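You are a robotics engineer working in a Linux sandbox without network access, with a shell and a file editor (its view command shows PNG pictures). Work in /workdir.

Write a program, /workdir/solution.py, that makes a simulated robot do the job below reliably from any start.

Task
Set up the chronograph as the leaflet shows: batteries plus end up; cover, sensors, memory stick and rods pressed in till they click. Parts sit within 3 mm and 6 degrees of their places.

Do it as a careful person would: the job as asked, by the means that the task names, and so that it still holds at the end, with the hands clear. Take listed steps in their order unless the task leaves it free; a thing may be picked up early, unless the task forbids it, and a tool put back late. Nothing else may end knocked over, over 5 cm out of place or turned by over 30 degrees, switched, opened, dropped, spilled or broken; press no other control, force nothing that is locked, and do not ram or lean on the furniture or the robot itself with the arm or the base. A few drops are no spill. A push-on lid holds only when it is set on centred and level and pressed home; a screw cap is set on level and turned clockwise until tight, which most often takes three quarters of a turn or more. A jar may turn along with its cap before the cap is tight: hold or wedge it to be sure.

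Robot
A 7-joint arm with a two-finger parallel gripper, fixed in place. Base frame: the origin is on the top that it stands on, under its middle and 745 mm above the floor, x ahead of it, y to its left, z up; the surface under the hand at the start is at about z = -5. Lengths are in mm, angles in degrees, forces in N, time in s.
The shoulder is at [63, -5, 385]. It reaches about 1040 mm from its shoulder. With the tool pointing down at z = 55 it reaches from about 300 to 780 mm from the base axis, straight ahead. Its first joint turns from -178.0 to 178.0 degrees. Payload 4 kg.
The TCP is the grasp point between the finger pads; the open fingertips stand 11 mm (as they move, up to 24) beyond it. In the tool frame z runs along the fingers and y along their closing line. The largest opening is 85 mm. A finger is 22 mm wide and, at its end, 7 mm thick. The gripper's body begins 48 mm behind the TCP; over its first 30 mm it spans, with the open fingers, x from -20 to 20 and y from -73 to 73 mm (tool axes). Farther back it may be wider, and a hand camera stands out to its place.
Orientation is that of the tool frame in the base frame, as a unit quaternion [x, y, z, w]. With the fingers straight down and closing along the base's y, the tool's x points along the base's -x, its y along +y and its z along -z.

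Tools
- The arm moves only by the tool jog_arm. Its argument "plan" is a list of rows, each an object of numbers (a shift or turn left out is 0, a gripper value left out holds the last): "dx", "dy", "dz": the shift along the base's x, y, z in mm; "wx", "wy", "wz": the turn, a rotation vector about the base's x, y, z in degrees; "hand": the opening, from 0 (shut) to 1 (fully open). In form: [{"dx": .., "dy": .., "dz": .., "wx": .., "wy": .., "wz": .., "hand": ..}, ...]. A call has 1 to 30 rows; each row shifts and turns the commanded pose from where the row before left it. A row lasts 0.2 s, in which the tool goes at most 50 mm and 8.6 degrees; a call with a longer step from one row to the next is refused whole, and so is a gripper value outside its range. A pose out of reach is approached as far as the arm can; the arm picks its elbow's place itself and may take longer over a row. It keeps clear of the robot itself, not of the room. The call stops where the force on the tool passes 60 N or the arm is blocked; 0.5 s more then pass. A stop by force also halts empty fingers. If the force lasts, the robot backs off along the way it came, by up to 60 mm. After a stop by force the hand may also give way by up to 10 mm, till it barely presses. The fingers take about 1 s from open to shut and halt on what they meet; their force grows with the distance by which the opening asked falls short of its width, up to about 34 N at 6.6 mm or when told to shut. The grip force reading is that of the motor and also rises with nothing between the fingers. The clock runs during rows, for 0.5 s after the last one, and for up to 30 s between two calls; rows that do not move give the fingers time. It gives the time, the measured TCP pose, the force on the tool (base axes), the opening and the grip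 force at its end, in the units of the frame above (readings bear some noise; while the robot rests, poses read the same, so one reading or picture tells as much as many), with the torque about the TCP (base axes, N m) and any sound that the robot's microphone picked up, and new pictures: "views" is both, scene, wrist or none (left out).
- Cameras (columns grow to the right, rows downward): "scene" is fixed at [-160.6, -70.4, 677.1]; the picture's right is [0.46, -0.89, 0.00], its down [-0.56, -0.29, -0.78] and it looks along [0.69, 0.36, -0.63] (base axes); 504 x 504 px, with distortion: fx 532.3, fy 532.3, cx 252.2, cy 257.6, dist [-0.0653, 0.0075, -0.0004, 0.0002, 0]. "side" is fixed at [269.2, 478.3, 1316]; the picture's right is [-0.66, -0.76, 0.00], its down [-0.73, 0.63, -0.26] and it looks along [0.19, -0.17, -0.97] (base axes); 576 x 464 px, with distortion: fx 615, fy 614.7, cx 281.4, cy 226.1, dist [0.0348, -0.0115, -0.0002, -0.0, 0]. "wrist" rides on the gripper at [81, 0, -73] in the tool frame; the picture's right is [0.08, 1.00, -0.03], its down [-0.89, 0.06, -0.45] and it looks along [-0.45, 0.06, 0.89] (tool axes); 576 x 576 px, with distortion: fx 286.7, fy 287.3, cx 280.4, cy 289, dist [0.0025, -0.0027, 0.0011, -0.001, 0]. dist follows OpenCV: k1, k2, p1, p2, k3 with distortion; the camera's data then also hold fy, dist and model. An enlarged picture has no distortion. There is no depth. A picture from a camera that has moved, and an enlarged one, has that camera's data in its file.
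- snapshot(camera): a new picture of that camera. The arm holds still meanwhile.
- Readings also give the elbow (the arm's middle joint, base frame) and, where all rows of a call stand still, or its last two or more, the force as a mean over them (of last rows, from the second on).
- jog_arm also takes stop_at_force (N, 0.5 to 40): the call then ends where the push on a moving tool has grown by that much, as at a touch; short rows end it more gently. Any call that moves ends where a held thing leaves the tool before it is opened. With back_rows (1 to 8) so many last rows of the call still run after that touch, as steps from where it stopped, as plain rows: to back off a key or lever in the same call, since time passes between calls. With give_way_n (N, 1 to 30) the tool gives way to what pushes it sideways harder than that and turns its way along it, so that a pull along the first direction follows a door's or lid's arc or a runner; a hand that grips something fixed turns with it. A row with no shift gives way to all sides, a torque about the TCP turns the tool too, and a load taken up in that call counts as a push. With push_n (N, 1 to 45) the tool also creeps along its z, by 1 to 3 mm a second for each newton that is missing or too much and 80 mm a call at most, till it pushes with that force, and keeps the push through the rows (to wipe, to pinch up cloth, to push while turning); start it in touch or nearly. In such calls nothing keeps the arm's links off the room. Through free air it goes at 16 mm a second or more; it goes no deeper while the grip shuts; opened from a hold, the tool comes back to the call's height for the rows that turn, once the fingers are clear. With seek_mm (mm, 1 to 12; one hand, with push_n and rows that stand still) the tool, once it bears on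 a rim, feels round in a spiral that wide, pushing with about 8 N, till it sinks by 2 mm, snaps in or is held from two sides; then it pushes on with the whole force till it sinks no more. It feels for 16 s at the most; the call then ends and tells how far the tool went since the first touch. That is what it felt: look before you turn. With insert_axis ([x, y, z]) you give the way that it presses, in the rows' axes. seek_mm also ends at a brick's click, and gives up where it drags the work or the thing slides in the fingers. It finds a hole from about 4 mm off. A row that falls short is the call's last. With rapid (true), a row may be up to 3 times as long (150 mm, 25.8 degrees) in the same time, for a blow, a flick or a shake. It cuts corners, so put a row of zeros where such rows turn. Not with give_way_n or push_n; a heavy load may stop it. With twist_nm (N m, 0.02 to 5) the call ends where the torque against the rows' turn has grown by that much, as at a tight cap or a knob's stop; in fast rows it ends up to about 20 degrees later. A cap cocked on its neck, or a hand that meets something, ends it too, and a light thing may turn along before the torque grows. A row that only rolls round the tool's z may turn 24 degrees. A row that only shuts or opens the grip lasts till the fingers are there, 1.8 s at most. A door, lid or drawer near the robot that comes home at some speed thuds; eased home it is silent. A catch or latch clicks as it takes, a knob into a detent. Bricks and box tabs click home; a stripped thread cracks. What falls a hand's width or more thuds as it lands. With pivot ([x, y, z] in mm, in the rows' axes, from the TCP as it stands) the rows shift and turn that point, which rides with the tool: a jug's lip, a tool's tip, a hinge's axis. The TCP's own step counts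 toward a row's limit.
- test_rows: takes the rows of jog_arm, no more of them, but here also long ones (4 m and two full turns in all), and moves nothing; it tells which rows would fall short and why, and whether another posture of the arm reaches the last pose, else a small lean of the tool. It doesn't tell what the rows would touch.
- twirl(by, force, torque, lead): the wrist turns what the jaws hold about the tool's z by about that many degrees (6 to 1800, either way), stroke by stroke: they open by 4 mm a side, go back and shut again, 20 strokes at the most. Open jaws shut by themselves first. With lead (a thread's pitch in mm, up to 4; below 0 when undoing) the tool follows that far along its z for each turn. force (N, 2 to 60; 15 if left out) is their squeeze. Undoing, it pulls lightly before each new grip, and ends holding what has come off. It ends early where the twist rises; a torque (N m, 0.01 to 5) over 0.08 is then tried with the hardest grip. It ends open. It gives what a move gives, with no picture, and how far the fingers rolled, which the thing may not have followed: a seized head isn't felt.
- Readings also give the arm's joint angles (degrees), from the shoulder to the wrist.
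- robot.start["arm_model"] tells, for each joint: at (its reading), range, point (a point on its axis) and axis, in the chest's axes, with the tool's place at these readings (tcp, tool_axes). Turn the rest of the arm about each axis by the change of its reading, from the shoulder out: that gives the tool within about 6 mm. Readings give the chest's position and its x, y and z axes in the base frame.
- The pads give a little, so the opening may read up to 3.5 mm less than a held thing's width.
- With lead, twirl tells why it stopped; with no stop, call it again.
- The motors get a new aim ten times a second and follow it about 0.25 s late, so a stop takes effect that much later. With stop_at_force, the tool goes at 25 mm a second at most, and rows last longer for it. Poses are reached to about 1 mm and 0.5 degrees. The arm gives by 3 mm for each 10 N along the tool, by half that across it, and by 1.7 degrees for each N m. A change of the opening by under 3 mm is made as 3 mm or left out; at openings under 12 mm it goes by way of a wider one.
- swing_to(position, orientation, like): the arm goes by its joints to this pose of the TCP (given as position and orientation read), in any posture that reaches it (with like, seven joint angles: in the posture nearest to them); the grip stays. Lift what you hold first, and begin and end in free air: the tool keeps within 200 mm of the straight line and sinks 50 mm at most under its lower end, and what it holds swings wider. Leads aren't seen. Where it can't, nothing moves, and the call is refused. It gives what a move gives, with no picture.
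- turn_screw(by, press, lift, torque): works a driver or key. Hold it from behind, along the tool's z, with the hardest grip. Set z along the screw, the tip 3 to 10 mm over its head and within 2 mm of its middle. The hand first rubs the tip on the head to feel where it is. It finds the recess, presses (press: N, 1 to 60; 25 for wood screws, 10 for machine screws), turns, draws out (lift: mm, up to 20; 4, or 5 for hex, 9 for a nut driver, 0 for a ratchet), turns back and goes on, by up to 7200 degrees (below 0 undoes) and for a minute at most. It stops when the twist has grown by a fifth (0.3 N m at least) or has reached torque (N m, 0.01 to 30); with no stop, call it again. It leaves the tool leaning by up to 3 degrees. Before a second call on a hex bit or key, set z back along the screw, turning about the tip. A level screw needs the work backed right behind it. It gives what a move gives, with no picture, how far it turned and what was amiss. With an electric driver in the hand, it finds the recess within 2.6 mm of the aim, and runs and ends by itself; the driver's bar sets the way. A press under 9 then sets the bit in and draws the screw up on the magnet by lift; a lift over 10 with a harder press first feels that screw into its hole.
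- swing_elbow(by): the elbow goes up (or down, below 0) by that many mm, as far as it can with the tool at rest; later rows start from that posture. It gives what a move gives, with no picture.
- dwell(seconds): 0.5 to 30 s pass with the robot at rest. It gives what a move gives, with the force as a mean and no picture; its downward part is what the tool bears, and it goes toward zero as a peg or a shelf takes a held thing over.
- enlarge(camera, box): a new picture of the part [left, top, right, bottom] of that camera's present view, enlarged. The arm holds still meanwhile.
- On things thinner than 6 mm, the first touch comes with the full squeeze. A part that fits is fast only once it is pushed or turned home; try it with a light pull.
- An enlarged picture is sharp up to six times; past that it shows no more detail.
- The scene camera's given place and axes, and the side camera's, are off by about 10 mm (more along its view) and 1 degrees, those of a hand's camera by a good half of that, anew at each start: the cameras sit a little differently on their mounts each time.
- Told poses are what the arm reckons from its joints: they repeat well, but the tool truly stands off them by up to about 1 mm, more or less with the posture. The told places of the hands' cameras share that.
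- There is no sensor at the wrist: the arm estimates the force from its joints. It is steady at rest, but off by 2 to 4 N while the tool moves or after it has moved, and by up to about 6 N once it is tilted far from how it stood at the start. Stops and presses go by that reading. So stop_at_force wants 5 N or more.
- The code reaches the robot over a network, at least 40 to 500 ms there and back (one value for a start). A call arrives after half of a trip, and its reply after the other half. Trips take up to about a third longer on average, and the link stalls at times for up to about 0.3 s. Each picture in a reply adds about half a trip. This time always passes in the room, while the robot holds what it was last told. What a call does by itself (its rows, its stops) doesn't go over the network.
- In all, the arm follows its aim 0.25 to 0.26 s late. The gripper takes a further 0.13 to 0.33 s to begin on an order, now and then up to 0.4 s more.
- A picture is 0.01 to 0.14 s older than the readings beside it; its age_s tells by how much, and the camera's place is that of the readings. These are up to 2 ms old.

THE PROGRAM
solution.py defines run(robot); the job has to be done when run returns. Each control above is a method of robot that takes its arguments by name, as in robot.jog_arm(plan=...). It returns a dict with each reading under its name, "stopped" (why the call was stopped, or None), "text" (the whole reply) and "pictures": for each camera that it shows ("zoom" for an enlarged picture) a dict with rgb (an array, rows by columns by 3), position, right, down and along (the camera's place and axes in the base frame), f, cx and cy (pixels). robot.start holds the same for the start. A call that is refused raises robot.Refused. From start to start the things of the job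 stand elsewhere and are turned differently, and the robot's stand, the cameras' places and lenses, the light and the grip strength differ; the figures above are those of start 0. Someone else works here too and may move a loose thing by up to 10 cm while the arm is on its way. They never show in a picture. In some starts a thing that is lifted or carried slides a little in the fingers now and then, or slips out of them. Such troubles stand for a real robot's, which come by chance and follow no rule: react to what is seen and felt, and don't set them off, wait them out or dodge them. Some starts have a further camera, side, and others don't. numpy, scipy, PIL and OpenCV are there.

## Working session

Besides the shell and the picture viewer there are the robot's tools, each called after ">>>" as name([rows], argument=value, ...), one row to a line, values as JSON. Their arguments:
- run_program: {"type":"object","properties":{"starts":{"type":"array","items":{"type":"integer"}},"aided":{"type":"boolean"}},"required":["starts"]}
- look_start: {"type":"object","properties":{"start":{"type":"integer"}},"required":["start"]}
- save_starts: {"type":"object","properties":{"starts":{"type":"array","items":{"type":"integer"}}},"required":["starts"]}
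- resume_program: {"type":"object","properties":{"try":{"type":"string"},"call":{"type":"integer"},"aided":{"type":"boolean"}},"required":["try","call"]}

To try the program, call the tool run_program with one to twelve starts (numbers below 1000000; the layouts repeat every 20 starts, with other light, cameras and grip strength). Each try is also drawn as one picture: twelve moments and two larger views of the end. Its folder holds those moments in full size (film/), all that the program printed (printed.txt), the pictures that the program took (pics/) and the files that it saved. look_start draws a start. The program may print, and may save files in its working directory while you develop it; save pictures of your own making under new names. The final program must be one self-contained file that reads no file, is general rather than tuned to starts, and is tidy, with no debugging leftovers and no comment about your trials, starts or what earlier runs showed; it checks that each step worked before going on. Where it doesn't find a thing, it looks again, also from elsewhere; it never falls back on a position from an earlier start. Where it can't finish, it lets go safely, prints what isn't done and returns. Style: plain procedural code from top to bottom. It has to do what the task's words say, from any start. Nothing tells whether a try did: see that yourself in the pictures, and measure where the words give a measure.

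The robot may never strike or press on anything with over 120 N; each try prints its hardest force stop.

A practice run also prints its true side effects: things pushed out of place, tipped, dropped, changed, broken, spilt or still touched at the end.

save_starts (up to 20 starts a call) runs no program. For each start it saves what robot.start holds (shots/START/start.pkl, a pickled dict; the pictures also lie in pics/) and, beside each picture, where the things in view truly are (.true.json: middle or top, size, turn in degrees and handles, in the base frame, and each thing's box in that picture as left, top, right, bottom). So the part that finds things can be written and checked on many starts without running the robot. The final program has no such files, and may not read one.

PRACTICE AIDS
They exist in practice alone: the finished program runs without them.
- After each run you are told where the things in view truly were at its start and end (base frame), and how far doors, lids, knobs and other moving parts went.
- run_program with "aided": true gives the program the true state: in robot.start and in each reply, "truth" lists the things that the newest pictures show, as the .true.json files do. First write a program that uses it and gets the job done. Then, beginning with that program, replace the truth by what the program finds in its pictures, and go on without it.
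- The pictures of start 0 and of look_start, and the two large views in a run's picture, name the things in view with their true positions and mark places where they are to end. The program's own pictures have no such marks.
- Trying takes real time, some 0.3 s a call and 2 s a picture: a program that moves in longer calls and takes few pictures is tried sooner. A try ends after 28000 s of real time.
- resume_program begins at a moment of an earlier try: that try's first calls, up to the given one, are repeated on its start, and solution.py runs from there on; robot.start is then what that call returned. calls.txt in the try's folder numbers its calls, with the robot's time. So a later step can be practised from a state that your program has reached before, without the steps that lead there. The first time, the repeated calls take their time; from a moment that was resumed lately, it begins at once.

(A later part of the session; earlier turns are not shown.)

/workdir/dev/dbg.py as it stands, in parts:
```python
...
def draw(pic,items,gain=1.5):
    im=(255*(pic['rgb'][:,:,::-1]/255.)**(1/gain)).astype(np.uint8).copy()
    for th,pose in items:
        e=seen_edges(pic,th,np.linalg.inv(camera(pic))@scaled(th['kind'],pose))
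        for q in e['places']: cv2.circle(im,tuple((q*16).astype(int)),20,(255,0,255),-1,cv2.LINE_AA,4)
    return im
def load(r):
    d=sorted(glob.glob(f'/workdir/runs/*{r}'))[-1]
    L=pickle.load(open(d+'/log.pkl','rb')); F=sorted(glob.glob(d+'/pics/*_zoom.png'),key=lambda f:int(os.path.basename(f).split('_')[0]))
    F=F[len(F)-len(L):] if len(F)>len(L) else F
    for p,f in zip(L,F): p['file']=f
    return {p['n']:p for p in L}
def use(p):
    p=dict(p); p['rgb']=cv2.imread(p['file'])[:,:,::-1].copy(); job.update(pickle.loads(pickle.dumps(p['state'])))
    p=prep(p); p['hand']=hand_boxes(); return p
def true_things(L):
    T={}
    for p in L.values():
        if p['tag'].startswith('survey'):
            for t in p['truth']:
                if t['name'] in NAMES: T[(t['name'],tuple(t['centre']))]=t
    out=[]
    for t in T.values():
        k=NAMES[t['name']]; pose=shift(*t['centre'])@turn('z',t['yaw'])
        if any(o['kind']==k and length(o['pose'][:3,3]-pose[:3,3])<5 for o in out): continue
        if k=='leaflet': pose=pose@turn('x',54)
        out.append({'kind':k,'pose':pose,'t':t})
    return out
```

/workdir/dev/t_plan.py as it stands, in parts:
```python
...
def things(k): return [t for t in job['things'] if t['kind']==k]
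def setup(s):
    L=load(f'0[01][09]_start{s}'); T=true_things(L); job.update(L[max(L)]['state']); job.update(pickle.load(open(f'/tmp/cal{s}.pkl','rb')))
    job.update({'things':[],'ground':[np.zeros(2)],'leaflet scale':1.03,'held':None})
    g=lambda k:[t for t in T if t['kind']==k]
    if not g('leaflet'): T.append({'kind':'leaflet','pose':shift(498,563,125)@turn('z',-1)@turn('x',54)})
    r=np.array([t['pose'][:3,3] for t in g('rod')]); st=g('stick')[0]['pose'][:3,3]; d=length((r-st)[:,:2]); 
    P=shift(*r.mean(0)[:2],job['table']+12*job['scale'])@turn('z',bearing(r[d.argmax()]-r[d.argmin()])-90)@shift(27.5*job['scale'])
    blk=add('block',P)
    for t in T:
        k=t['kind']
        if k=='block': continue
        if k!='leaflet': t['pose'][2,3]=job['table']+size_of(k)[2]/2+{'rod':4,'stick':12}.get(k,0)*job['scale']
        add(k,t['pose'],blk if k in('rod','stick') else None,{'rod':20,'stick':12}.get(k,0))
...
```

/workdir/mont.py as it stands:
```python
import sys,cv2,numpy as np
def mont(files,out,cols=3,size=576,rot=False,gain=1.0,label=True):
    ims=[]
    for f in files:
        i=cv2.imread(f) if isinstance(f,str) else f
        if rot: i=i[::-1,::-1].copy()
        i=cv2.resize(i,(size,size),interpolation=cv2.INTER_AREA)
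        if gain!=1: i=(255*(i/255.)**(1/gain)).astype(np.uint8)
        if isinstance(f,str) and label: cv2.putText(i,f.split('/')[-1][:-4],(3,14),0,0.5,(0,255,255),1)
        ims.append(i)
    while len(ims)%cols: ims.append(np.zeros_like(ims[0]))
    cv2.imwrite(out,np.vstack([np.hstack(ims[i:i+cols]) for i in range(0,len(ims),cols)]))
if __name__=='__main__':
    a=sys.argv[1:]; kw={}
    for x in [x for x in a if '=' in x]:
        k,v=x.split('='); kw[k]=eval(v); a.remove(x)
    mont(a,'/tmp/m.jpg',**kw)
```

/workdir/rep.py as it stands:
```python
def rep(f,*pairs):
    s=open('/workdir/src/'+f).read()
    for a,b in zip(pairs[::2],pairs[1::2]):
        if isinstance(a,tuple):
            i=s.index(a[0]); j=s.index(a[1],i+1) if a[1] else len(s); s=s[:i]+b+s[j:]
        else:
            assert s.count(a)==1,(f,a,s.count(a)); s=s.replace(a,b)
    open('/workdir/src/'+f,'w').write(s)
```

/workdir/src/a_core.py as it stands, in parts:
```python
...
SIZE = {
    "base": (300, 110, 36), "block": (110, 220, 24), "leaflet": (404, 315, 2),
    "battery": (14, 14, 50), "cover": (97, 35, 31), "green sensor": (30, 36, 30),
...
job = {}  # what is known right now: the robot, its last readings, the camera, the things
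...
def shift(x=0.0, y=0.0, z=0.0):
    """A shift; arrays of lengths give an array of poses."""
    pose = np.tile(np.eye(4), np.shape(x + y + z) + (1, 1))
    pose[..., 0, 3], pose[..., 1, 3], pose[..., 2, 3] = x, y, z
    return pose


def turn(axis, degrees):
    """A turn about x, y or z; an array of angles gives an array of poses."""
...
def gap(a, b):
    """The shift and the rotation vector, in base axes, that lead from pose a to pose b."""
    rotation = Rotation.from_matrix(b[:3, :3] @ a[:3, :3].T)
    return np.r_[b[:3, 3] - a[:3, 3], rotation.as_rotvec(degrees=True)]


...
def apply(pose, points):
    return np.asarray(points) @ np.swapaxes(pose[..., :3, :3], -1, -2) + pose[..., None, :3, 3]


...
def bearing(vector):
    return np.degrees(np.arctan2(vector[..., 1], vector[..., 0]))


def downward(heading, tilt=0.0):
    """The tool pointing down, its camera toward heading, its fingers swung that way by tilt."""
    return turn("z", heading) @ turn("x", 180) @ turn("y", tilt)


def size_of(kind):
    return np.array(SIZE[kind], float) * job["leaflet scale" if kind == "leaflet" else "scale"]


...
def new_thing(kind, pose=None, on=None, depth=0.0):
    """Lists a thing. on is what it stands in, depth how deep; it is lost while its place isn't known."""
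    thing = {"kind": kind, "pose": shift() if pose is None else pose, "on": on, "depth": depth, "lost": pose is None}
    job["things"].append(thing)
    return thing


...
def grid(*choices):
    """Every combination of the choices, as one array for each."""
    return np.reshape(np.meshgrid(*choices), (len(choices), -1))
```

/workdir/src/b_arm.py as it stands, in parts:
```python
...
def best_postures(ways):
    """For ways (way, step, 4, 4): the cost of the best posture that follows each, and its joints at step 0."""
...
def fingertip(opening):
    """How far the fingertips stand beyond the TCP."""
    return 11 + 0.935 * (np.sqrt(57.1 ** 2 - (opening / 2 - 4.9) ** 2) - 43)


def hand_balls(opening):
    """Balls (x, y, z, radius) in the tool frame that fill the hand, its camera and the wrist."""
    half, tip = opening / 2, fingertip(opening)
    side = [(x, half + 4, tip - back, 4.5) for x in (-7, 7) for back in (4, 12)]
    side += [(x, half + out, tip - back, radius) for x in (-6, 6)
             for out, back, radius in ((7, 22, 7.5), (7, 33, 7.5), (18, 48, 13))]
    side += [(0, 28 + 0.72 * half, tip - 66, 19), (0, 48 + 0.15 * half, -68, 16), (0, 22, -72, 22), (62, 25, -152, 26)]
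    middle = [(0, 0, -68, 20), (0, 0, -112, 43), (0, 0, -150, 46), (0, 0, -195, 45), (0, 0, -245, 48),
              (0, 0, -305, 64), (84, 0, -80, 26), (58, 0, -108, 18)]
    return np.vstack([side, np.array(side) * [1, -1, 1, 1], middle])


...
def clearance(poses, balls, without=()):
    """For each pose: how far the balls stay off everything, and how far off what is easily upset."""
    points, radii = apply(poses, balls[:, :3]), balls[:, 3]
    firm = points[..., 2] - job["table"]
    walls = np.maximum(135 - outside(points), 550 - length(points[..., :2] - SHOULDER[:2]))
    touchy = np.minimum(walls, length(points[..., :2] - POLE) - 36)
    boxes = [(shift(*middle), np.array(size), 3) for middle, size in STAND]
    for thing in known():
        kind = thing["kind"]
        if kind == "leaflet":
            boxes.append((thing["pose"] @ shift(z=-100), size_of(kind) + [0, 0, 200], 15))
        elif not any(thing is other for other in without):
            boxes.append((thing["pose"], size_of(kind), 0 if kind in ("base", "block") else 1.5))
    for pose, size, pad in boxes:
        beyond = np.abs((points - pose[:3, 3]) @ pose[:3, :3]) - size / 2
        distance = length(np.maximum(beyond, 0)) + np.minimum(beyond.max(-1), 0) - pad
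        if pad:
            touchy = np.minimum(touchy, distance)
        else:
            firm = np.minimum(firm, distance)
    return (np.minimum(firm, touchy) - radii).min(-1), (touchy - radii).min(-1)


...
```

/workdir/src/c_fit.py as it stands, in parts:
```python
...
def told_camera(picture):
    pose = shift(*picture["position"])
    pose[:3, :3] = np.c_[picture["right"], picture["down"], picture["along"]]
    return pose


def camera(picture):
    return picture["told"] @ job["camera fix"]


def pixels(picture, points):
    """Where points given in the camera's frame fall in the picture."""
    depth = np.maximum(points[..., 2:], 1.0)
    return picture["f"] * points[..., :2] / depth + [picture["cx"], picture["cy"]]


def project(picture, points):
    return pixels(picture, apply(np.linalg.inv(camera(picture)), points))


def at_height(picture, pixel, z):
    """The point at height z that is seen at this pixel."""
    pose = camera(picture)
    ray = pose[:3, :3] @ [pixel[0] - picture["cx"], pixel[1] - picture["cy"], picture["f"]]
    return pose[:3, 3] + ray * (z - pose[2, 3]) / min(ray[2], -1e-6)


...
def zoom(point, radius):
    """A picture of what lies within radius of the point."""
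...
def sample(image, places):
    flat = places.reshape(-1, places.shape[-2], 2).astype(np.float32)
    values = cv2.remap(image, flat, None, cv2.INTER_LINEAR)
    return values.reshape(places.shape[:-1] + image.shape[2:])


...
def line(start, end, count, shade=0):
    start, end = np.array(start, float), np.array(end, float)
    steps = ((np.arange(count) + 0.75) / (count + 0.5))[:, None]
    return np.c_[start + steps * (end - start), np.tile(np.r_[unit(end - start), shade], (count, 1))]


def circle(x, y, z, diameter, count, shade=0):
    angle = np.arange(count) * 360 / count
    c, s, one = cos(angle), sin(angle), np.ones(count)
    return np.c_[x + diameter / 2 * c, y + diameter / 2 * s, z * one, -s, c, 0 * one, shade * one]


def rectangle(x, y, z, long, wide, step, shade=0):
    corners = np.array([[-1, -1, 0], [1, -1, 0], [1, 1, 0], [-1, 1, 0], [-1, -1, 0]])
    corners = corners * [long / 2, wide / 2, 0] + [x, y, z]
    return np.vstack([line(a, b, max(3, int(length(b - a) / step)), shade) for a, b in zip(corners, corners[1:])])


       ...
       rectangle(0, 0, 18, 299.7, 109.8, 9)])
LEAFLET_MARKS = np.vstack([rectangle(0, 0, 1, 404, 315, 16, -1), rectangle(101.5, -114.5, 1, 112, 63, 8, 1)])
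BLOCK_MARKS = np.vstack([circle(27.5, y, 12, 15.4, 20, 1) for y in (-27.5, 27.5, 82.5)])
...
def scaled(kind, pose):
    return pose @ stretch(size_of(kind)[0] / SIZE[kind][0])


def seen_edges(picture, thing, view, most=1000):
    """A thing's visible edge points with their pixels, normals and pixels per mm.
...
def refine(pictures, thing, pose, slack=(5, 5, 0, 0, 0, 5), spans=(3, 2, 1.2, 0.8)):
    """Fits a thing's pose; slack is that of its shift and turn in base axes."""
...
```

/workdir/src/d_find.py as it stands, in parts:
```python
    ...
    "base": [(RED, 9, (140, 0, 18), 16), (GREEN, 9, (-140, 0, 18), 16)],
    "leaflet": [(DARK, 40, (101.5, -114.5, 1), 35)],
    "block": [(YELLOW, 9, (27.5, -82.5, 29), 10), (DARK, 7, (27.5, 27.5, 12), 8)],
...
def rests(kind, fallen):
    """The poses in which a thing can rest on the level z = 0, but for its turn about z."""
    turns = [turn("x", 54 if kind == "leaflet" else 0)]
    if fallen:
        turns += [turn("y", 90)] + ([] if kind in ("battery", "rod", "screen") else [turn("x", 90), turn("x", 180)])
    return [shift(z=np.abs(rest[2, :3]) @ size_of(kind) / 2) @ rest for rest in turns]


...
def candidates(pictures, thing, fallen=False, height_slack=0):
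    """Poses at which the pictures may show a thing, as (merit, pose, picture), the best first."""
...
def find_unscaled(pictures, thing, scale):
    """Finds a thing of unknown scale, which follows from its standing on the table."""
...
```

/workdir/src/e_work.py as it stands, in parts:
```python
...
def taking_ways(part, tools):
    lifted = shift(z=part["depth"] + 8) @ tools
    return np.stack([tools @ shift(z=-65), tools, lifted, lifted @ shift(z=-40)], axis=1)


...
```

>>> resume_program(try="012_start23", call=175, aided=true)

```text
start 23: the program ran to its end; ended at 394 s after 50 calls; force stops 0; side effects: the hand isn't clear of cg green; picture: runs/016_start23/film.png
truly, at the start (base frame, mm): chronograph base middle [381.0, 109.0, 16.0], turned -33.0 degrees; battery middle [513.0, -21.0, 21.0], turned 141.0 degrees; battery middle [720.0, -291.0, 21.0], turned -13.0 degrees; battery middle [585.0, -41.0, 21.0], turned -67.0 degrees; light screen middle [778.0, -250.0, 4.0], turned -111.0 degrees; light screen middle [445.0, -217.0, 4.0], turned -33.0 degrees; green sensor middle [776.0, 52.0, 11.0], turned 13.0 degrees; red sensor middle [596.0, -376.0, 11.0], turned -177.0 degrees; battery cover middle [422.0, -78.0, 12.0], turned -71.0 degrees; memory stick middle [658.0, -251.0, 30.0], turned 149.0 degrees; screen rod middle [615.0, -221.0, 70.0], turned -109.0 degrees; screen rod middle [645.0, -178.0, 70.0], turned 28.0 degrees; screen rod middle [675.0, -135.0, 70.0], turned -57.0 degrees; screen rod middle [705.0, -93.0, 70.0], turned 106.0 degrees; chronograph leaflet middle [581.0, 197.0, 125.0], turned -31.0 degrees; chronograph parts block middle [681.0, -172.0, 8.0], turned -35.0 degrees
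truly, at the end (base frame, mm): chronograph base middle [381.0, 109.0, 16.0], turned -33.0 degrees; light screen middle [778.0, -250.0, 4.0], turned -111.0 degrees; light screen middle [445.0, -217.0, 4.0], turned -33.0 degrees; green sensor middle [776.0, 52.0, 11.0], turned 13.0 degrees; red sensor middle [596.0, -376.0, 11.0], turned -177.0 degrees; battery cover middle [395.0, 129.0, 50.0], turned -33.0 degrees; memory stick middle [658.0, -251.0, 30.0], turned 149.0 degrees; screen rod middle [615.0, -221.0, 70.0], turned -109.0 degrees; screen rod middle [645.0, -178.0, 70.0], turned 28.0 degrees; screen rod middle [675.0, -135.0, 70.0], turned -57.0 degrees; screen rod middle [705.0, -93.0, 70.0], turned 106.0 degrees; chronograph parts block middle [681.0, -172.0, 8.0], turned -35.0 degrees; chronograph leaflet middle [576.0, 202.0, 125.0], turned -30.0 degrees
[582. 197. 125.] [4.3, 78.1, 2.1, 24.7, -2.3, 77.2, -53.2]
0 [255.8858 -25.1678] [-2.  1.  0.] [5.5, 84.5, 15.9, 17.1, -16.2, 79.0, -50.9]
20 [257.121  -26.0586] [0. 1. 0.] [7.5, 85.1, 33.0, 17.1, -33.2, 80.5, -28.4]
20 [230.4571 -25.7511] [-1.  1.  0.] [15.1, 80.3, 44.0, 34.6, -45.3, 74.4, -1.1]
20 [235.2237 -25.3363] [-1.  0.  0.] [16.5, 82.6, 54.8, 33.4, -56.1, 77.7, 21.0]
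20 [244.6716 -25.1412] [-1.  0.  0.] [16.4, 86.5, 70.4, 29.2, -71.4, 83.4, 41.1]
20 [270.7871 -25.8949] [-1.  2.  0.] [7.7, 90.7, 90.4, 8.9, -90.9, 89.0, 51.0]
```

View /workdir/runs/016_start23/z.png

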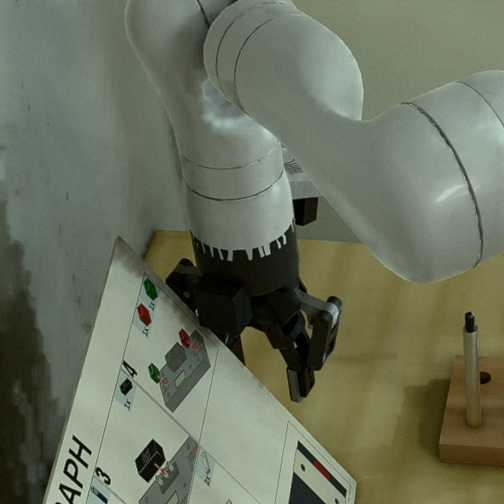

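```bash
cd /workdir && cat dev/t_hand.py; ls runs/013_start20 runs/013_start20/pics dev; cat dev/exp4.py
```

```text
exec(open('/workdir/dev/dbg.py').read())
ims=[]
for p,T in pickle.load(open(glob.glob('runs/013*/hand.pkl')[0],'rb')):
    im=(255*(p['rgb'][:,:,::-1]/255.)**.55).astype(np.uint8).copy(); B=hand_balls(50); P=apply(np.linalg.inv(told_camera(p))@T,B[:,:3])
    for q,b,d in zip(pixels(p,P),B,P[:,2]): cv2.circle(im,tuple(q.astype(int)),int(b[3]*p['f']/d),(255,0,255),1,cv2.LINE_AA)
    ims.append(im)
mont(ims,'/tmp/m.jpg',cols=3,size=480,gain=1)
dev:
dbg.py
exp1.py
exp2.py
exp3.py
exp4.py
geo1.py
geo2.py
geo3.py
geo4.py
geo5.py
hooks.py
kin.py
lib0.py
ov.py
t_cal.py
t_find.py
t_find2.py
t_hand.py
t_map.py
t_plan.py
tru.py

runs/013_start20:
calls.txt
film
film.png
hand.pkl
pics
printed.txt
solution.py

runs/013_start20/pics:
000_scene.json
000_scene.png
000_side.json
000_side.png
000_wrist.json
000_wrist.png
005_scene.json
005_scene.png
006_zoom.json
006_zoom.png
008_scene.json
008_scene.png
009_zoom.json
009_zoom.png
011_scene.json
011_scene.png
012_zoom.json
012_zoom.png
014_scene.json
014_scene.png
015_zoom.json
015_zoom.png
018_scene.json
018_scene.png
019_zoom.json
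019_zoom.png
021_scene.json
021_scene.png
022_zoom.json
022_zoom.png
def run(robot):
    begin(robot); import pickle; out=[]
    set_opening(50)
    for h in (0,60,120,180,240,300):
        if go_to_one((shift(330,330,200)@downward(h,0))[None]):
            p=robot.snapshot(camera='scene')['pictures']['scene']; u,v=pixels(p,apply(np.linalg.inv(told_camera(p)),apply(job['tool'],[0,0,-100])))[0]
            u,v=np.clip([u,v],130,374); z=robot.enlarge(camera='scene',box=[int(u-130),int(v-130),int(u+130),int(v+130)])['pictures']['zoom']
            out.append((dict(z),job['tool']))
    pickle.dump(out,open('hand.pkl','wb'))
```

```bash
cd /workdir && python3 - <<'P'
exec(open('/workdir/dev/dbg.py').read())
ims=[]
for p,T in pickle.load(open(glob.glob('runs/013*/hand.pkl')[0],'rb')):
    im=(255*(p['rgb'][:,:,::-1]/255.)**.45).astype(np.uint8).copy()
    print(apply(np.linalg.inv(T),p['position']).round())
    ims.append(im[90:440,77:427])
mont(ims,'/tmp/m.jpg',cols=3,size=440,gain=1)
P
```

```text
[[-296.  569. -565.]]
[[-640.   30. -566.]]
[[-345. -539. -567.]]
[[ 291. -568. -569.]]
[[ 640.  -26. -567.]]
[[ 346.  542. -563.]]
```

View /tmp/m.jpg

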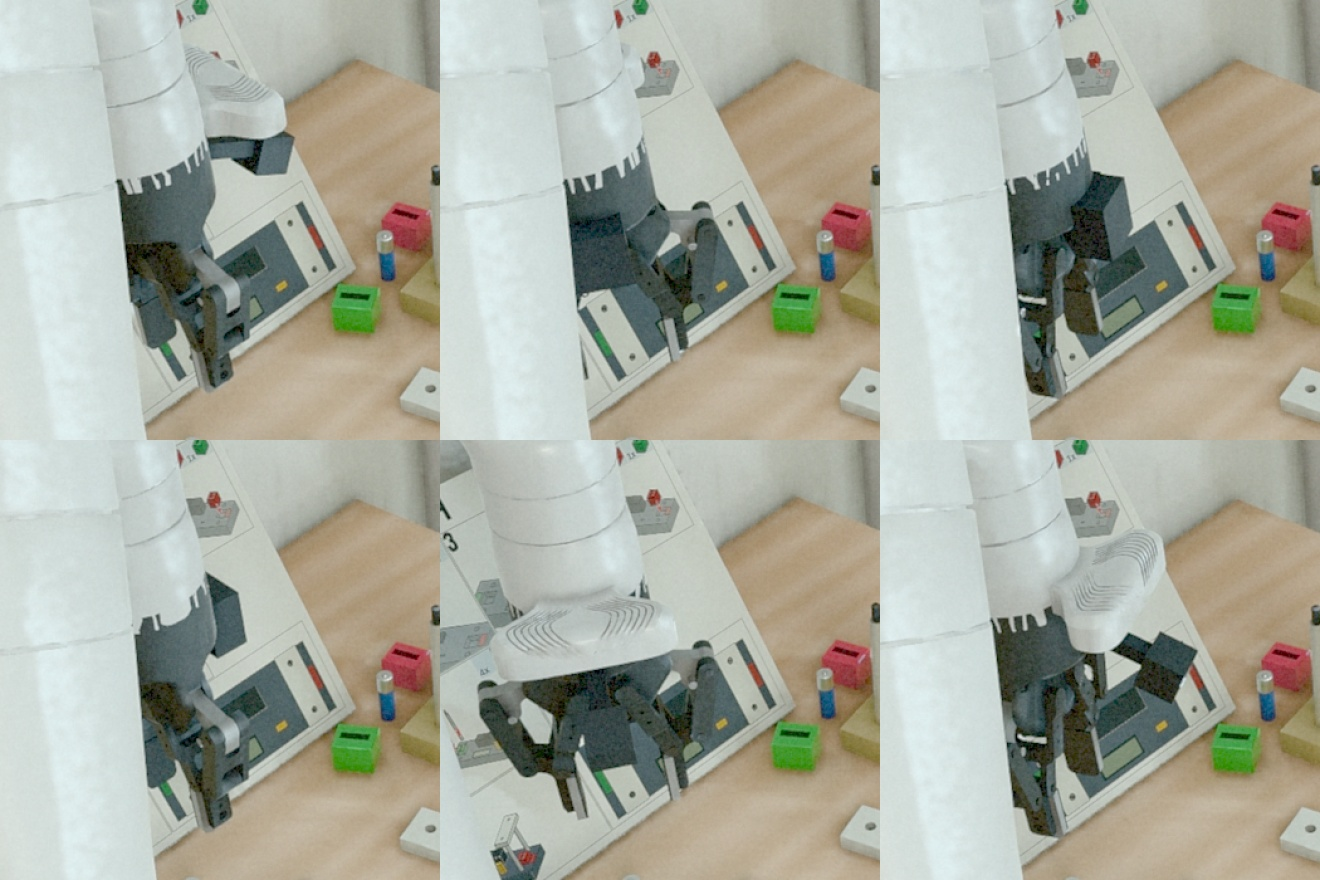

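```bash
cd /workdir && python3 - <<'P'
exec(open('/workdir/dev/dbg.py').read())
D=pickle.load(open(glob.glob('runs/013*/hand.pkl')[0],'rb'))
def px(u,v): return (v//440)*3+u//440, np.array([u%440,v%440])/1.257+[77,90]
obs=[((1093,170),(1,1,-1)),((1122,178),(-1,1,-1)),((1101,212),(-1,-1,-1)),((1072,205),(1,-1,-1)),((1132,228),(-1,1,1)),((1110,261),(-1,-1,1)),((238,593),(-1,-1,-1)),((247,643),(-1,-1,1)),((618,213),(1,1,-1)),((628,232),(-1,1,-1)),((637,280),(-1,1,1))]
tips=[((1047,393),(0,-32,20)),((218,387),(0,32,20)),((218,828),(0,-32,20)),((1047,833),(0,32,20))]
def res(x):
    r=[]
    for uv,c in obs+tips:
        i,q=px(*uv); p,T=D[i]
        P=apply(shift(*x[:3])@turn('y',x[6]),np.array(c)*x[3:6]/2) if abs(c[2])==1 else np.array([c],float)
        r+=list(pixels(p,apply(np.linalg.inv(told_camera(p))@T,P))[0]+x[7:9]-q)
    return np.array(r)
s=least_squares(res,[-50,0,-70,23,42,42,0,0,0]); print(s.x,np.abs(s.fun).max())
P
```

```text
[ -43.36    0.54 -101.45   17.68   32.68   35.56    1.39    8.42    2.92] 2.7821503191023
```

```bash
cd /workdir && ls runs/016_start23/pics/*zoom.json && python3 - <<'P'
exec(open('/workdir/dev/dbg.py').read())
import json
L=load('012_start23'); use(L[175]); T=shift(z=-12)@job['tool']
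f=sorted(glob.glob('runs/016_start23/pics/*zoom.json'))[-1]; p=json.load(open(f)); print(p)
im=cv2.imread('runs/016_start23/z.png'); im=cv2.resize((255*(im/255.)**.45).astype(np.uint8),None,fx=3,fy=3,interpolation=cv2.INTER_CUBIC)
V=np.linalg.inv(told_camera(p))
def dots(P,c):
    for q in pixels(p,apply(V,P)): cv2.circle(im,tuple((q*3).astype(int)),4,c,-1)
dots(apply(T,grid((-.5,.5),(-.5,.5),(-.5,.5)).T*[17.7,32.7,35.6]+[-43.4,0,-101]),(255,0,255))
dots(apply(T,[(x,y,20) for x in(-11,11) for y in(-25,25)]),(0,255,0))
lf=[t for t in job['things'] if t['kind']=='leaflet'][0]
dots(apply(lf['pose'],[(203,y,1) for y in range(-160,161,40)]),(0,0,255))
cv2.imwrite('/tmp/m.jpg',im[600:1300,330:1100])
P
```

```text
runs/016_start23/pics/207_zoom.json
runs/016_start23/pics/209_zoom.json
{'position': [-202.1, 346.7, 1054.6], 'right': [-0.4873, -0.8732, 0.0], 'down': [-0.6679, 0.3727, -0.6442], 'along': [0.5626, -0.3139, -0.7648], 'f': 1771.6, 'cx': 548.6, 'cy': 533.6, 'age_s': 0.107}
```

View /tmp/m.jpg

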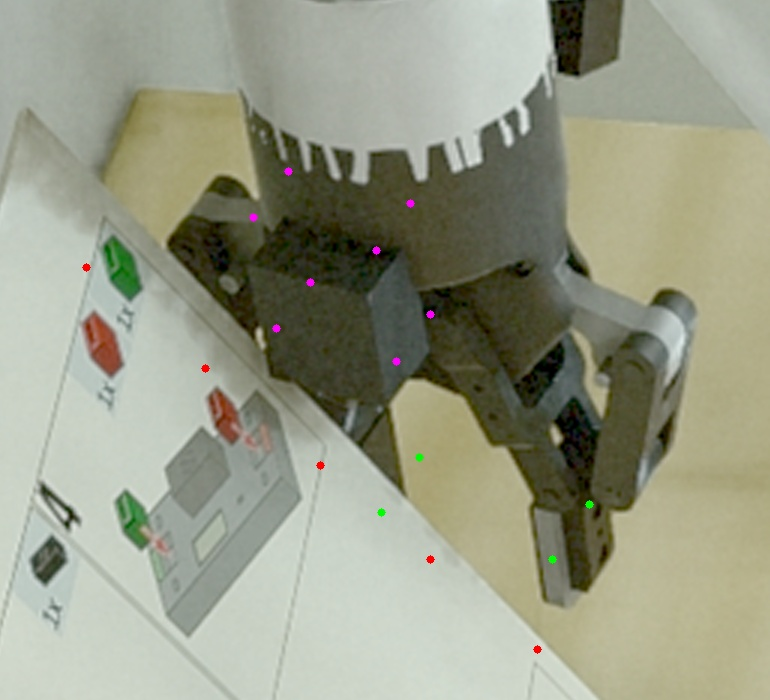

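```bash
cd /workdir && python3 - <<'P'
exec(open('/workdir/dev/dbg.py').read())
ims=[]
for r in ('012_start23','012_start21'):
    L=load(r); st=L[min(n for n in L if n>54)]['state']; S=[]
    for n in L:
        if n>54: break
        p=use(L[n]); job.update(pickle.loads(pickle.dumps(st))); job['held']=None
        lf=[t for t in job['things'] if t['kind']=='leaflet'][0]
        e=seen_edges(p,lf,np.linalg.inv(camera(p))@scaled('leaflet',lf['pose'])); S.append((len(e['points']),n,draw(p,[(lf,lf['pose'])],1)))
    S.sort(key=lambda s:-s[0]); print([s[:2] for s in S[:8]]); ims+=[S[i][2] for i in (0,2,4)]
mont(ims,'/tmp/m.jpg',cols=3,size=460,gain=1)
P
```

```text
[(88, 12), (71, 13), (60, 33), (56, 8), (55, 7), (48, 16), (45, 17), (44, 35)]
[(84, 12), (70, 13), (62, 9), (52, 8), (46, 15), (45, 34), (34, 16), (26, 44)]
```

View /tmp/m.jpg

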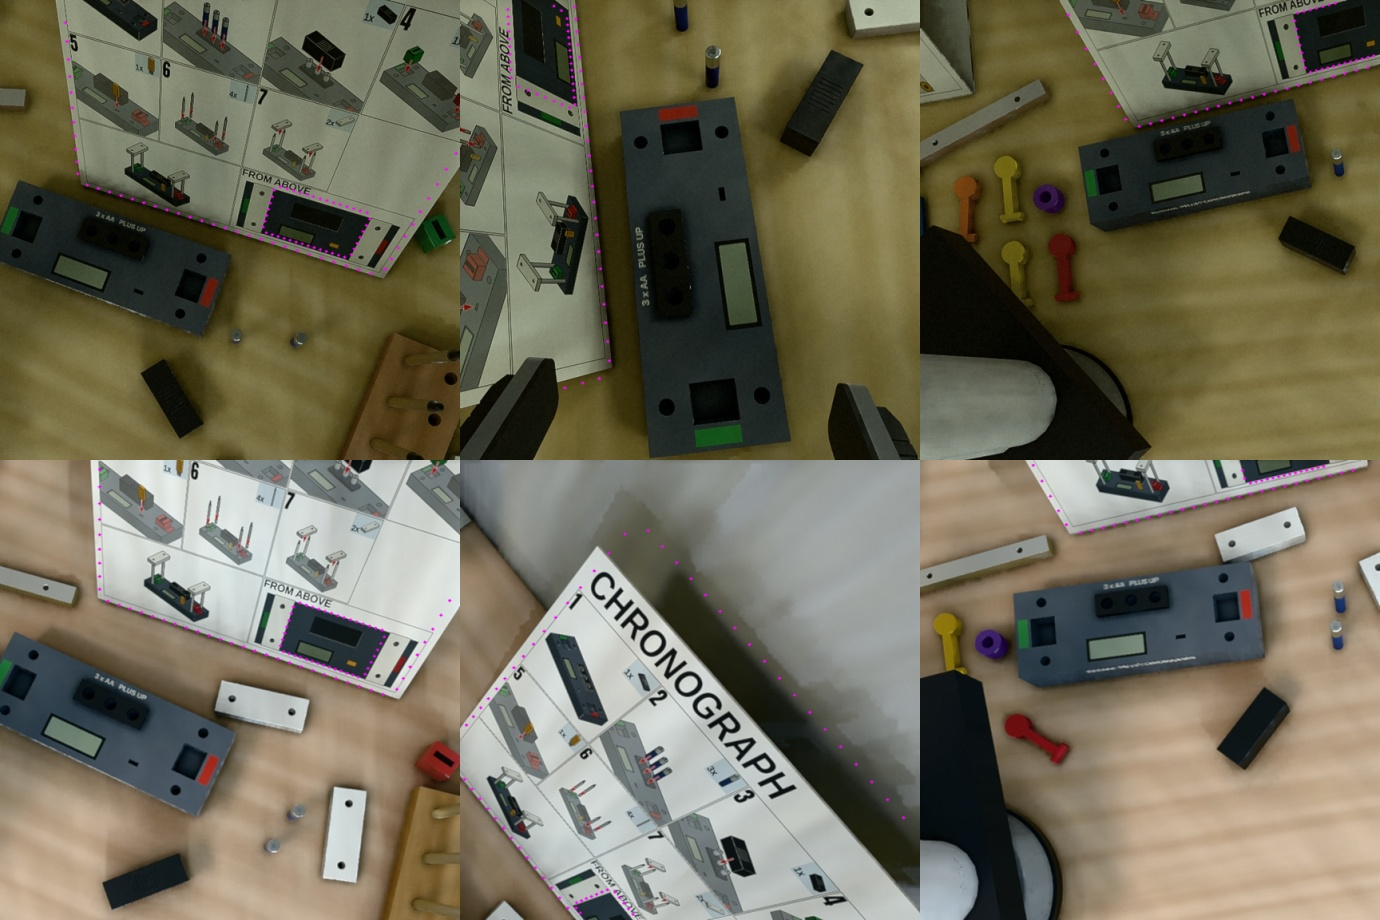

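```bash
cd /workdir && python3 - <<'P'
exec(open('/workdir/dev/dbg.py').read())
L=load('012_start21'); st=L[min(n for n in L if n>54)]['state']
P={n:use(L[n]) for n in (12,13,9,8,15,34,16)}; job.update(st); job['held']=None
t=[t for t in P[15]['truth'] if 'chronograph leaflet' in t['name']][0]; print(t)
F=np.linalg.inv(shift(*t['centre'])@turn('z',t['yaw'])); k=P[15]['rgb'].shape[0]/460; lo,hi=t['foot_top_z']
print(apply(F,at_height(P[15],np.array([138,87])*k,hi)), apply(F,at_height(P[12],np.array([98,142])*k,lo)),apply(F,at_height(P[12],np.array([402,238])*k,lo)))
lf=[t for t in job['things'] if t['kind']=='leaflet'][0]
s=t['size'][0]/404; job['leaflet scale']=s
for ang in (58,60,62,64,66):
    H=255/sin(ang); SIZE['leaflet']=(404,H,2); LEAFLET_MARKS=rectangle(0,0,1,404,H,8,-1)
    pose=np.linalg.inv(F)@shift(0,-93*s,-127.5*s)@turn('x',ang)@shift(0,H/2*s)
    q,sh=refine(list(P.values()),lf,pose,(8,8,1,0,0,3),(9,6,4,3,2,1.2)); print(ang,round(H),sh,gap(pose,q))
    if ang in(60,62):
        eye=camera(P[12])[:3,3]
        for uv in ((298,139),(380,168),(362,212),(281,184)):
            a,b=apply(np.linalg.inv(q),[eye,at_height(P[12],np.array(uv)*k,0)]); print('  ',(a+(b-a)*(1-a[2])/(b[2]-a[2]))/s)
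P
```

```text
Traceback (most recent call last):
  File "<stdin>", line 4, in <module>
IndexError: list index out of range
```

```bash
cd /workdir && cat > /tmp/lf.py <<'P'
exec(open('/workdir/dev/dbg.py').read())
L=load('012_start21'); st=L[min(n for n in L if n>54)]['state']
P={n:use(L[n]) for n in (12,13,9,8,15,34,16)}; job.update(st); job['held']=None
t=[t for p in P.values() for t in p['truth'] if 'chronograph leaflet' in t['name']][0]; print(t)
F=np.linalg.inv(shift(*t['centre'])@turn('z',t['yaw'])); k=P[15]['rgb'].shape[0]/460; lo,hi=t['foot_top_z']
print(apply(F,at_height(P[9],np.array([138,87])*k,hi)), apply(F,at_height(P[12],np.array([98,142])*k,lo)),apply(F,at_height(P[12],np.array([402,238])*k,lo)))
lf=[t for t in job['things'] if t['kind']=='leaflet'][0]
s=t['size'][0]/404; job['leaflet scale']=s
for ang in (58,60,62,64,66):
    H=255/sin(ang); SIZE['leaflet']=(404,H,2); LEAFLET_MARKS=rectangle(0,0,1,404,H,8,-1)
    pose=np.linalg.inv(F)@shift(0,-93*s,-127.5*s)@turn('x',ang)@shift(0,H/2*s)
    q,sh=refine(list(P.values()),lf,pose,(8,8,1,0,0,3),(9,6,4,3,2,1.2)); print(ang,round(H),sh,gap(pose,q))
    if ang in(60,62):
        eye=camera(P[12])[:3,3]
        for uv in ((298,139),(380,168),(362,212),(281,184)):
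            a,b=apply(np.linalg.inv(q),[eye,at_height(P[12],np.array(uv)*k,0)]); print('  ',(a+(b-a)*(1-a[2])/(b[2]-a[2]))/s)
P
python3 /tmp/lf.py
```

```text
{'name': 'chronograph leaflet', 'centre': [417.0, 514.0, 116.0], 'size': [400.0, 183.0, 252.0], 'yaw': -2.0, 'tilt': 0, 'foot_top_z': [-10.0, 243.0]}
[[-196.48   47.76  127.  ]] [[-196.41  -97.31 -126.  ]] [[ 206.41  -86.81 -126.  ]]
58 301 0.7177242888402626 [0.23 0.97 2.06 0.   0.   0.43]
60 294 0.8879120879120879 [ 1.7   0.68  2.57  0.   -0.    0.39]
   [ 43.85 -67.77   1.01]
   [140.42 -69.93   1.01]
   [ 145.73 -127.96    1.01]
   [  41.52 -126.83    1.01]
62 289 0.7673913043478261 [2.16 1.48 1.31 0.   0.   0.38]
   [ 43.5  -63.36   1.01]
   [139.8  -65.54   1.01]
   [ 145.45 -124.81    1.01]
   [  41.11 -123.66    1.01]
64 284 0.6849015317286652 [ 2.08  1.41  1.46  0.   -0.    0.39]
66 279 0.6483516483516484 [ 1.94  1.35  1.62 -0.    0.    0.4 ]
```

```bash
cd /workdir && sed -i 's/for ang in (58,60,62,64,66)/for ang in (60,)/' /tmp/lf.py && cat >> /tmp/lf.py <<'P'
ims=[]
for n in (12,13):
    X,Y=np.meshgrid(np.arange(-20,220,.4),np.arange(-40,-160,-.4))
    im=sample(P[n]['rgb'],project(P[n],apply(scaled('leaflet',q),np.stack([X,Y,X*0+1],-1))))[:,:,::-1].copy()
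    for x in range(0,220,20): cv2.putText(im,str(x),(int((x+20)/.4),295),0,.35,(0,0,255)); cv2.line(im,(int((x+20)/.4),270),(int((x+20)/.4),300),(0,0,255))
    for y in range(-60,-160,-20): cv2.putText(im,str(y),(0,int((-40-y)/.4)),0,.35,(0,0,255)); cv2.line(im,(0,int((-40-y)/.4)),(40,int((-40-y)/.4)),(0,0,255))
    ims.append(im); g=im.mean(2)
    r=g[int(38/.4)]; d=np.flatnonzero(np.diff((r<130)*1)); print(X[0,d]); c=g[:,int(75/.4)]; d=np.flatnonzero(np.diff((c<130)*1)); print(Y[d,0])
cv2.imwrite('/tmp/m.jpg',np.hstack(ims))
P
python3 /tmp/lf.py | tail -4
```

```text
[-16.  -15.2 -14.8 -14.4 -13.6 -13.2 -11.6 -11.2   8.4  17.2  40.8 152.8 176.  184.8 202.8]
[ -40.8  -42.   -47.6  -71.2 -135.6 -146.8]
[-16.  -15.2 -14.8 -14.4 -13.6 -13.2 -11.6 -11.2   8.8  17.6  40.8 152.8 176.  184.8 202.8 218.4]
[ -40.8  -42.   -47.6  -63.6  -64.   -71.2 -135.6 -146.8]
```

View /tmp/m.jpg

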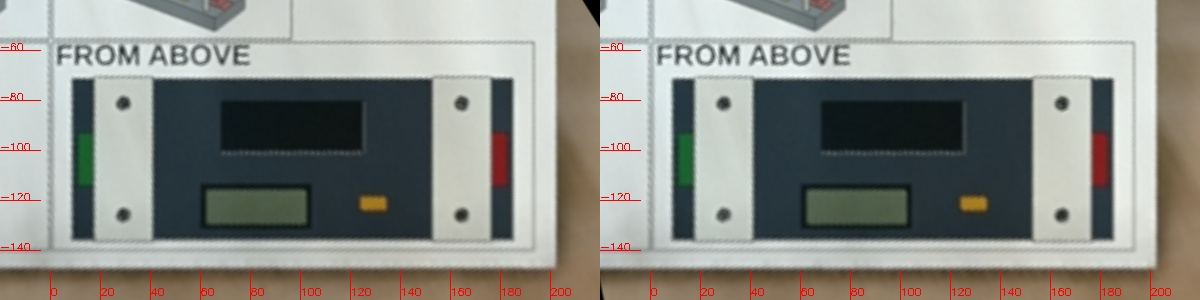

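```bash
cd /workdir && python3 - <<'P'
from rep import rep
rep('a_core.py','"leaflet": (404, 315, 2)','"leaflet": (404, 294, 2)')
rep('b_arm.py','[0, 0, 200], 15))','[0, 0, 200], 6))',
'''    side += [(0, 28 + 0.72 * half, tip - 66, 19), (0, 48 + 0.15 * half, -68, 16), (0, 22, -72, 22), (62, 25, -152, 26)]
''','''    side += [(0, 28 + 0.72 * half, tip - 66, 19), (0, 48 + 0.15 * half, -68, 16), (0, 22, -72, 22),
             (62, 25, -152, 26), (-41, 8, -92, 15), (-41, 8, -111, 15)]
''')
rep('c_fit.py','rectangle(0, 0, 1, 404, 315, 16, -1), rectangle(101.5, -114.5, 1, 112, 63, 8, 1)','rectangle(0, 0, 1, 404, 294, 16, -1), rectangle(96.8, -103.6, 1, 112, 64.4, 8, 1)')
rep('d_find.py','(101.5, -114.5, 1)','(96.8, -103.6, 1)','54 if kind','60 if kind')
P
sed -i "s/if k=='leaflet': pose=pose@turn('x',54)/if k=='leaflet': pose=pose@shift(0,-19.5)@turn('x',60)/" dev/dbg.py; sed -i "s/@turn('x',54)/@shift(0,-19.5)@turn('x',60)/" dev/t_plan.py
cat > dev/t_leaf.py <<'P'
exec(open('/workdir/dev/dbg.py').read())
for s in eval(sys.argv[1]):
    L=load(f'0[01][09]_start{s}'); T=true_things(L); P=[use(p) for p in L.values() if p['tag'].startswith('survey')]; P=[p for i,p in enumerate(P) if i%4]
    job.update(pickle.load(open(f'/tmp/cal{s}.pkl','rb'))); job.update({'things':[],'leaflet scale':1.0,'held':None,'area':np.zeros((1,3))})
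    lf=new_thing('leaflet'); c=candidates(P,lf,height_slack=25); ok=find_unscaled(P,lf,'leaflet scale'); t=[t for t in T if t['kind']=='leaflet']
    print(s,ok,[round(x[0],2) for x in c[:3]],t and (gap(t[0]['pose'],lf['pose'])[[0,1,2,5]],round(size_of('leaflet')[0]-t[0]['t']['size'][0])),flush=True)
P
(python3 dev/t_leaf.py "range(20,30)" & python3 dev/t_leaf.py "range(30,40)"; wait) | sed -E 's/np.float64//g; s/array//'; (python3 dev/t_plan.py "range(20,30)" & python3 dev/t_plan.py "range(30,40)"; wait) | sed -E 's/spots.*q\[/q[/'; cat dev/t_map.py
```

```text
20 True [(0.64), (0.14), (0.12)] (([-1.18,  3.4 ,  2.26,  0.14]), 2)
30 True [(0.59)] (([1.27, 4.22, 1.32, 0.34]), 3)
21 True [(0.67)] (([1.45, 3.39, 1.14, 0.41]), 3)
31 True [(0.66), (0.12), (0.11)] (([3.1 , 1.55, 1.23, 0.18]), 3)
22 True [(0.65), (0.14)] (([0.51, 4.08, 0.02, 0.5 ]), 4)
32 True [(0.67)] (([-0.46,  5.01,  0.99,  0.63]), 3)
23 True [(0.67)] (([2.53, 2.34, 1.21, 0.15]), 4)
33 True [(0.63), (0.15), (0.13)] (([-1.77,  4.04,  1.74, -0.24]), 3)
24 True [(0.69), (0.13), (0.12)] (([ 2.77,  2.52,  2.17, -0.2 ]), 4)
34 True [(0.56), (0.1)] (([0.45, 3.27, 0.63, 0.51]), 4)
25 True [(0.64), (0.14), (0.12)] (([-1.07,  2.29,  1.98,  0.1 ]), 4)
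35 True [(0.67), (0.12), (0.11)] (([ 2.27,  1.12,  2.36, -0.35]), 3)
26 True [(0.59), (0.13), (0.11)] (([-1.99,  4.96,  1.31, -0.16]), 4)
36 True [(0.65), (0.15), (0.13)] []
27 True [(0.67)] (([-0.06,  3.64,  1.9 ,  0.22]), 5)
37 True [(0.67), (0.13), (0.12)] (([-0.74,  3.12,  2.29,  0.35]), 4)
28 True [(0.58)] (([0.27, 1.75, 1.67, 0.22]), 3)
38 True [(0.61)] (([-0.34,  3.3 ,  1.25, -0.38]), 3)
39 True [(0.68), (0.15), (0.13)] (([0.87, 3.22, 2.39, 0.09]), 3)
29 True [(0.62)] (([ 4.44,  4.67,  0.79, -0.02]), 4)
30 bat t40 c7.4 n10 pl13; sti t-30 c6.8 n4 pl13 3
20 sti NONE 3
21 gre t30 c6.4 n2 pl13; sti NONE 4
31 cov t-30 c23.0 n278 pl13 ROUGH at[-9.  2. 28.] y[0.24 0.97 0.  ] q[ 64.  47.  15. 134.   1.  29.  22.]; sti t-20 c5.2 n4 pl12 5
22 cov t-29 c24.2 n304 pl17 ROUGH at[ 7.  5. 22.] y[ 0.24 -0.95  0.21] q[-46.  50. -15. 133.   5.  29. -45.] 4
32 scr t-10 c6.6 n4 pl7 4
33  4
23 gre NONE 5
34 sti NONE; scr t0 c5.9 n4 pl7 3
24 cov t-29 c31.4 n18 pl40 ROUGH at[-4.  7. 23.] y[ 0.63  0.75 -0.21] q[ 35.  48.   0. 126.  -9.  38.  21.] 5
35 bat t-30 c5.6 n14 pl12; red t-30 c5.7 n5 pl13 4
25  4
36 red t40 c7.6 n2 pl13; sti t-20 c6.2 n4 pl12 3
26 cov t-30 c6.4 n9 pl13 4
37  4
27  3
38 cov t-30 c5.5 n7 pl13; scr t-20 c5.5 n5 pl13 4
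28  4
39 scr t-20 c5.1 n6 pl13 3
29 bat t-30 c5.5 n19 pl13; red t-40 c7.4 n4 pl12; sti NONE 3
__name__='x'
exec(open('/workdir/dev/t_plan.py').read())
def mapim(title=''):
    im=np.full((760,760,3),255,np.uint8); k=0.5
    P=lambda p:tuple(np.int32(np.array([380-p[1]*k,600-p[0]*k])))
    def box(pose,size,c):
        pts=apply(pose,grid([-.5,.5],[-.5,.5],[-.5,.5]).T*size)
        cv2.polylines(im,[cv2.convexHull(np.array([P(p) for p in pts]))],True,c,1,cv2.LINE_AA)
    for m,s in STAND: box(shift(*m),np.array(s),(150,150,150))
    C={'base':(0,0,0),'block':(0,100,200),'leaflet':(200,0,200),'battery':(255,0,0),'cover':(100,0,0),'green sensor':(0,180,0),'red sensor':(0,0,255),'screen':(180,180,0)}
    for t in job['things']: box(t['pose'],size_of(t['kind']),C.get(t['kind'],(90,90,90)))
    cv2.putText(im,title,(5,25),0,0.8,(0,0,0),2); return im
if len(sys.argv)>1 and sys.argv[0].endswith('t_map.py'):
    ims=[]
    for s in eval(sys.argv[1]):
        setup(s); ims.append(mapim(str(s)))
        for t in job['things']:
            if t['kind'] in sys.argv[2:]: print(s,t['kind'],t['pose'][:3,3],round(bearing(t['pose'][:,0])))
    cv2.imwrite('/tmp/m.png',np.vstack([np.hstack(ims[i:i+2]) for i in range(0,len(ims),2)]))
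```

```bash
cd /workdir && python3 - <<'P'
from rep import rep
rep('b_arm.py','(-41, 8, -92, 15), (-41, 8, -111, 15)','(-43, 8, -92, 12), (-43, 8, -111, 12)')
P
cat > /tmp/t.py <<'P'
__name__='x'
exec(open('/workdir/dev/t_plan.py').read())
for s in (20,21,29,34):
    setup(s); part=things('stick')[0]; print(s,part['pose'][:3,3],round(bearing(part['pose'][:,0])),round(job['scale'],2))
    for side in (0,90,180,270):
        tilt=np.arange(-56,57,4); w=9 if side%180==0 else 18
        T=part['pose']@turn('z',side)@shift(0,0,8+11*abs(sin(tilt)))@downward(0,tilt)@shift(z=7-fingertip(w))
        W=taking_ways(part,T); c,q=best_postures(W); room=clearance(W,hand_balls(w+6),[part])[0].min(1)
        print('  ',side,' '.join(f'{t}:{r:.0f}' for t,r,k in zip(tilt,room,c) if np.isfinite(k) and r>-8))
P
python3 /tmp/t.py
```

```text
20 [708.   261.    29.35] -170 0.97
   0 -8:-5 -4:0 0:-3
   90 -24:-3 -20:-6 -16:-8 8:-7 12:-5 16:-1
   180 -4:2 0:-6
   270 -16:-1 -12:-5 -8:-7 16:-8 20:-6 24:-3
21 [755.   132.    23.94] -177 0.98
   0 -8:-7 -4:-2 0:-7
   90 -20:1 -16:-2 -12:-7 12:-6 16:-2
   180 0:-4
   270 -16:-2 -12:-6 12:-7 16:-2 20:1
29 [ 674.   -323.     28.59] 147 0.95
   0 -8:-6 -4:1 0:-5
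   90 -16:-5 -12:-7 12:-7 16:-3 20:-2 24:-7
   180 -4:3 0:-3
   270 -24:-7 -20:-2 -16:-3 -12:-7 12:-7 16:-5
34 [745.    -3.    34.28] -9 1.03
   0 -4:2 0:-5
   90 -24:-6 -20:-1 -16:-4 -12:-7 12:-5 16:-2 20:0 24:3 28:-1
   180 -8:-7 -4:-8 0:-7
   270 -28:-1 -24:3 -20:0 -16:-2 -12:-5 12:-7 16:-4 20:-1 24:-6
```

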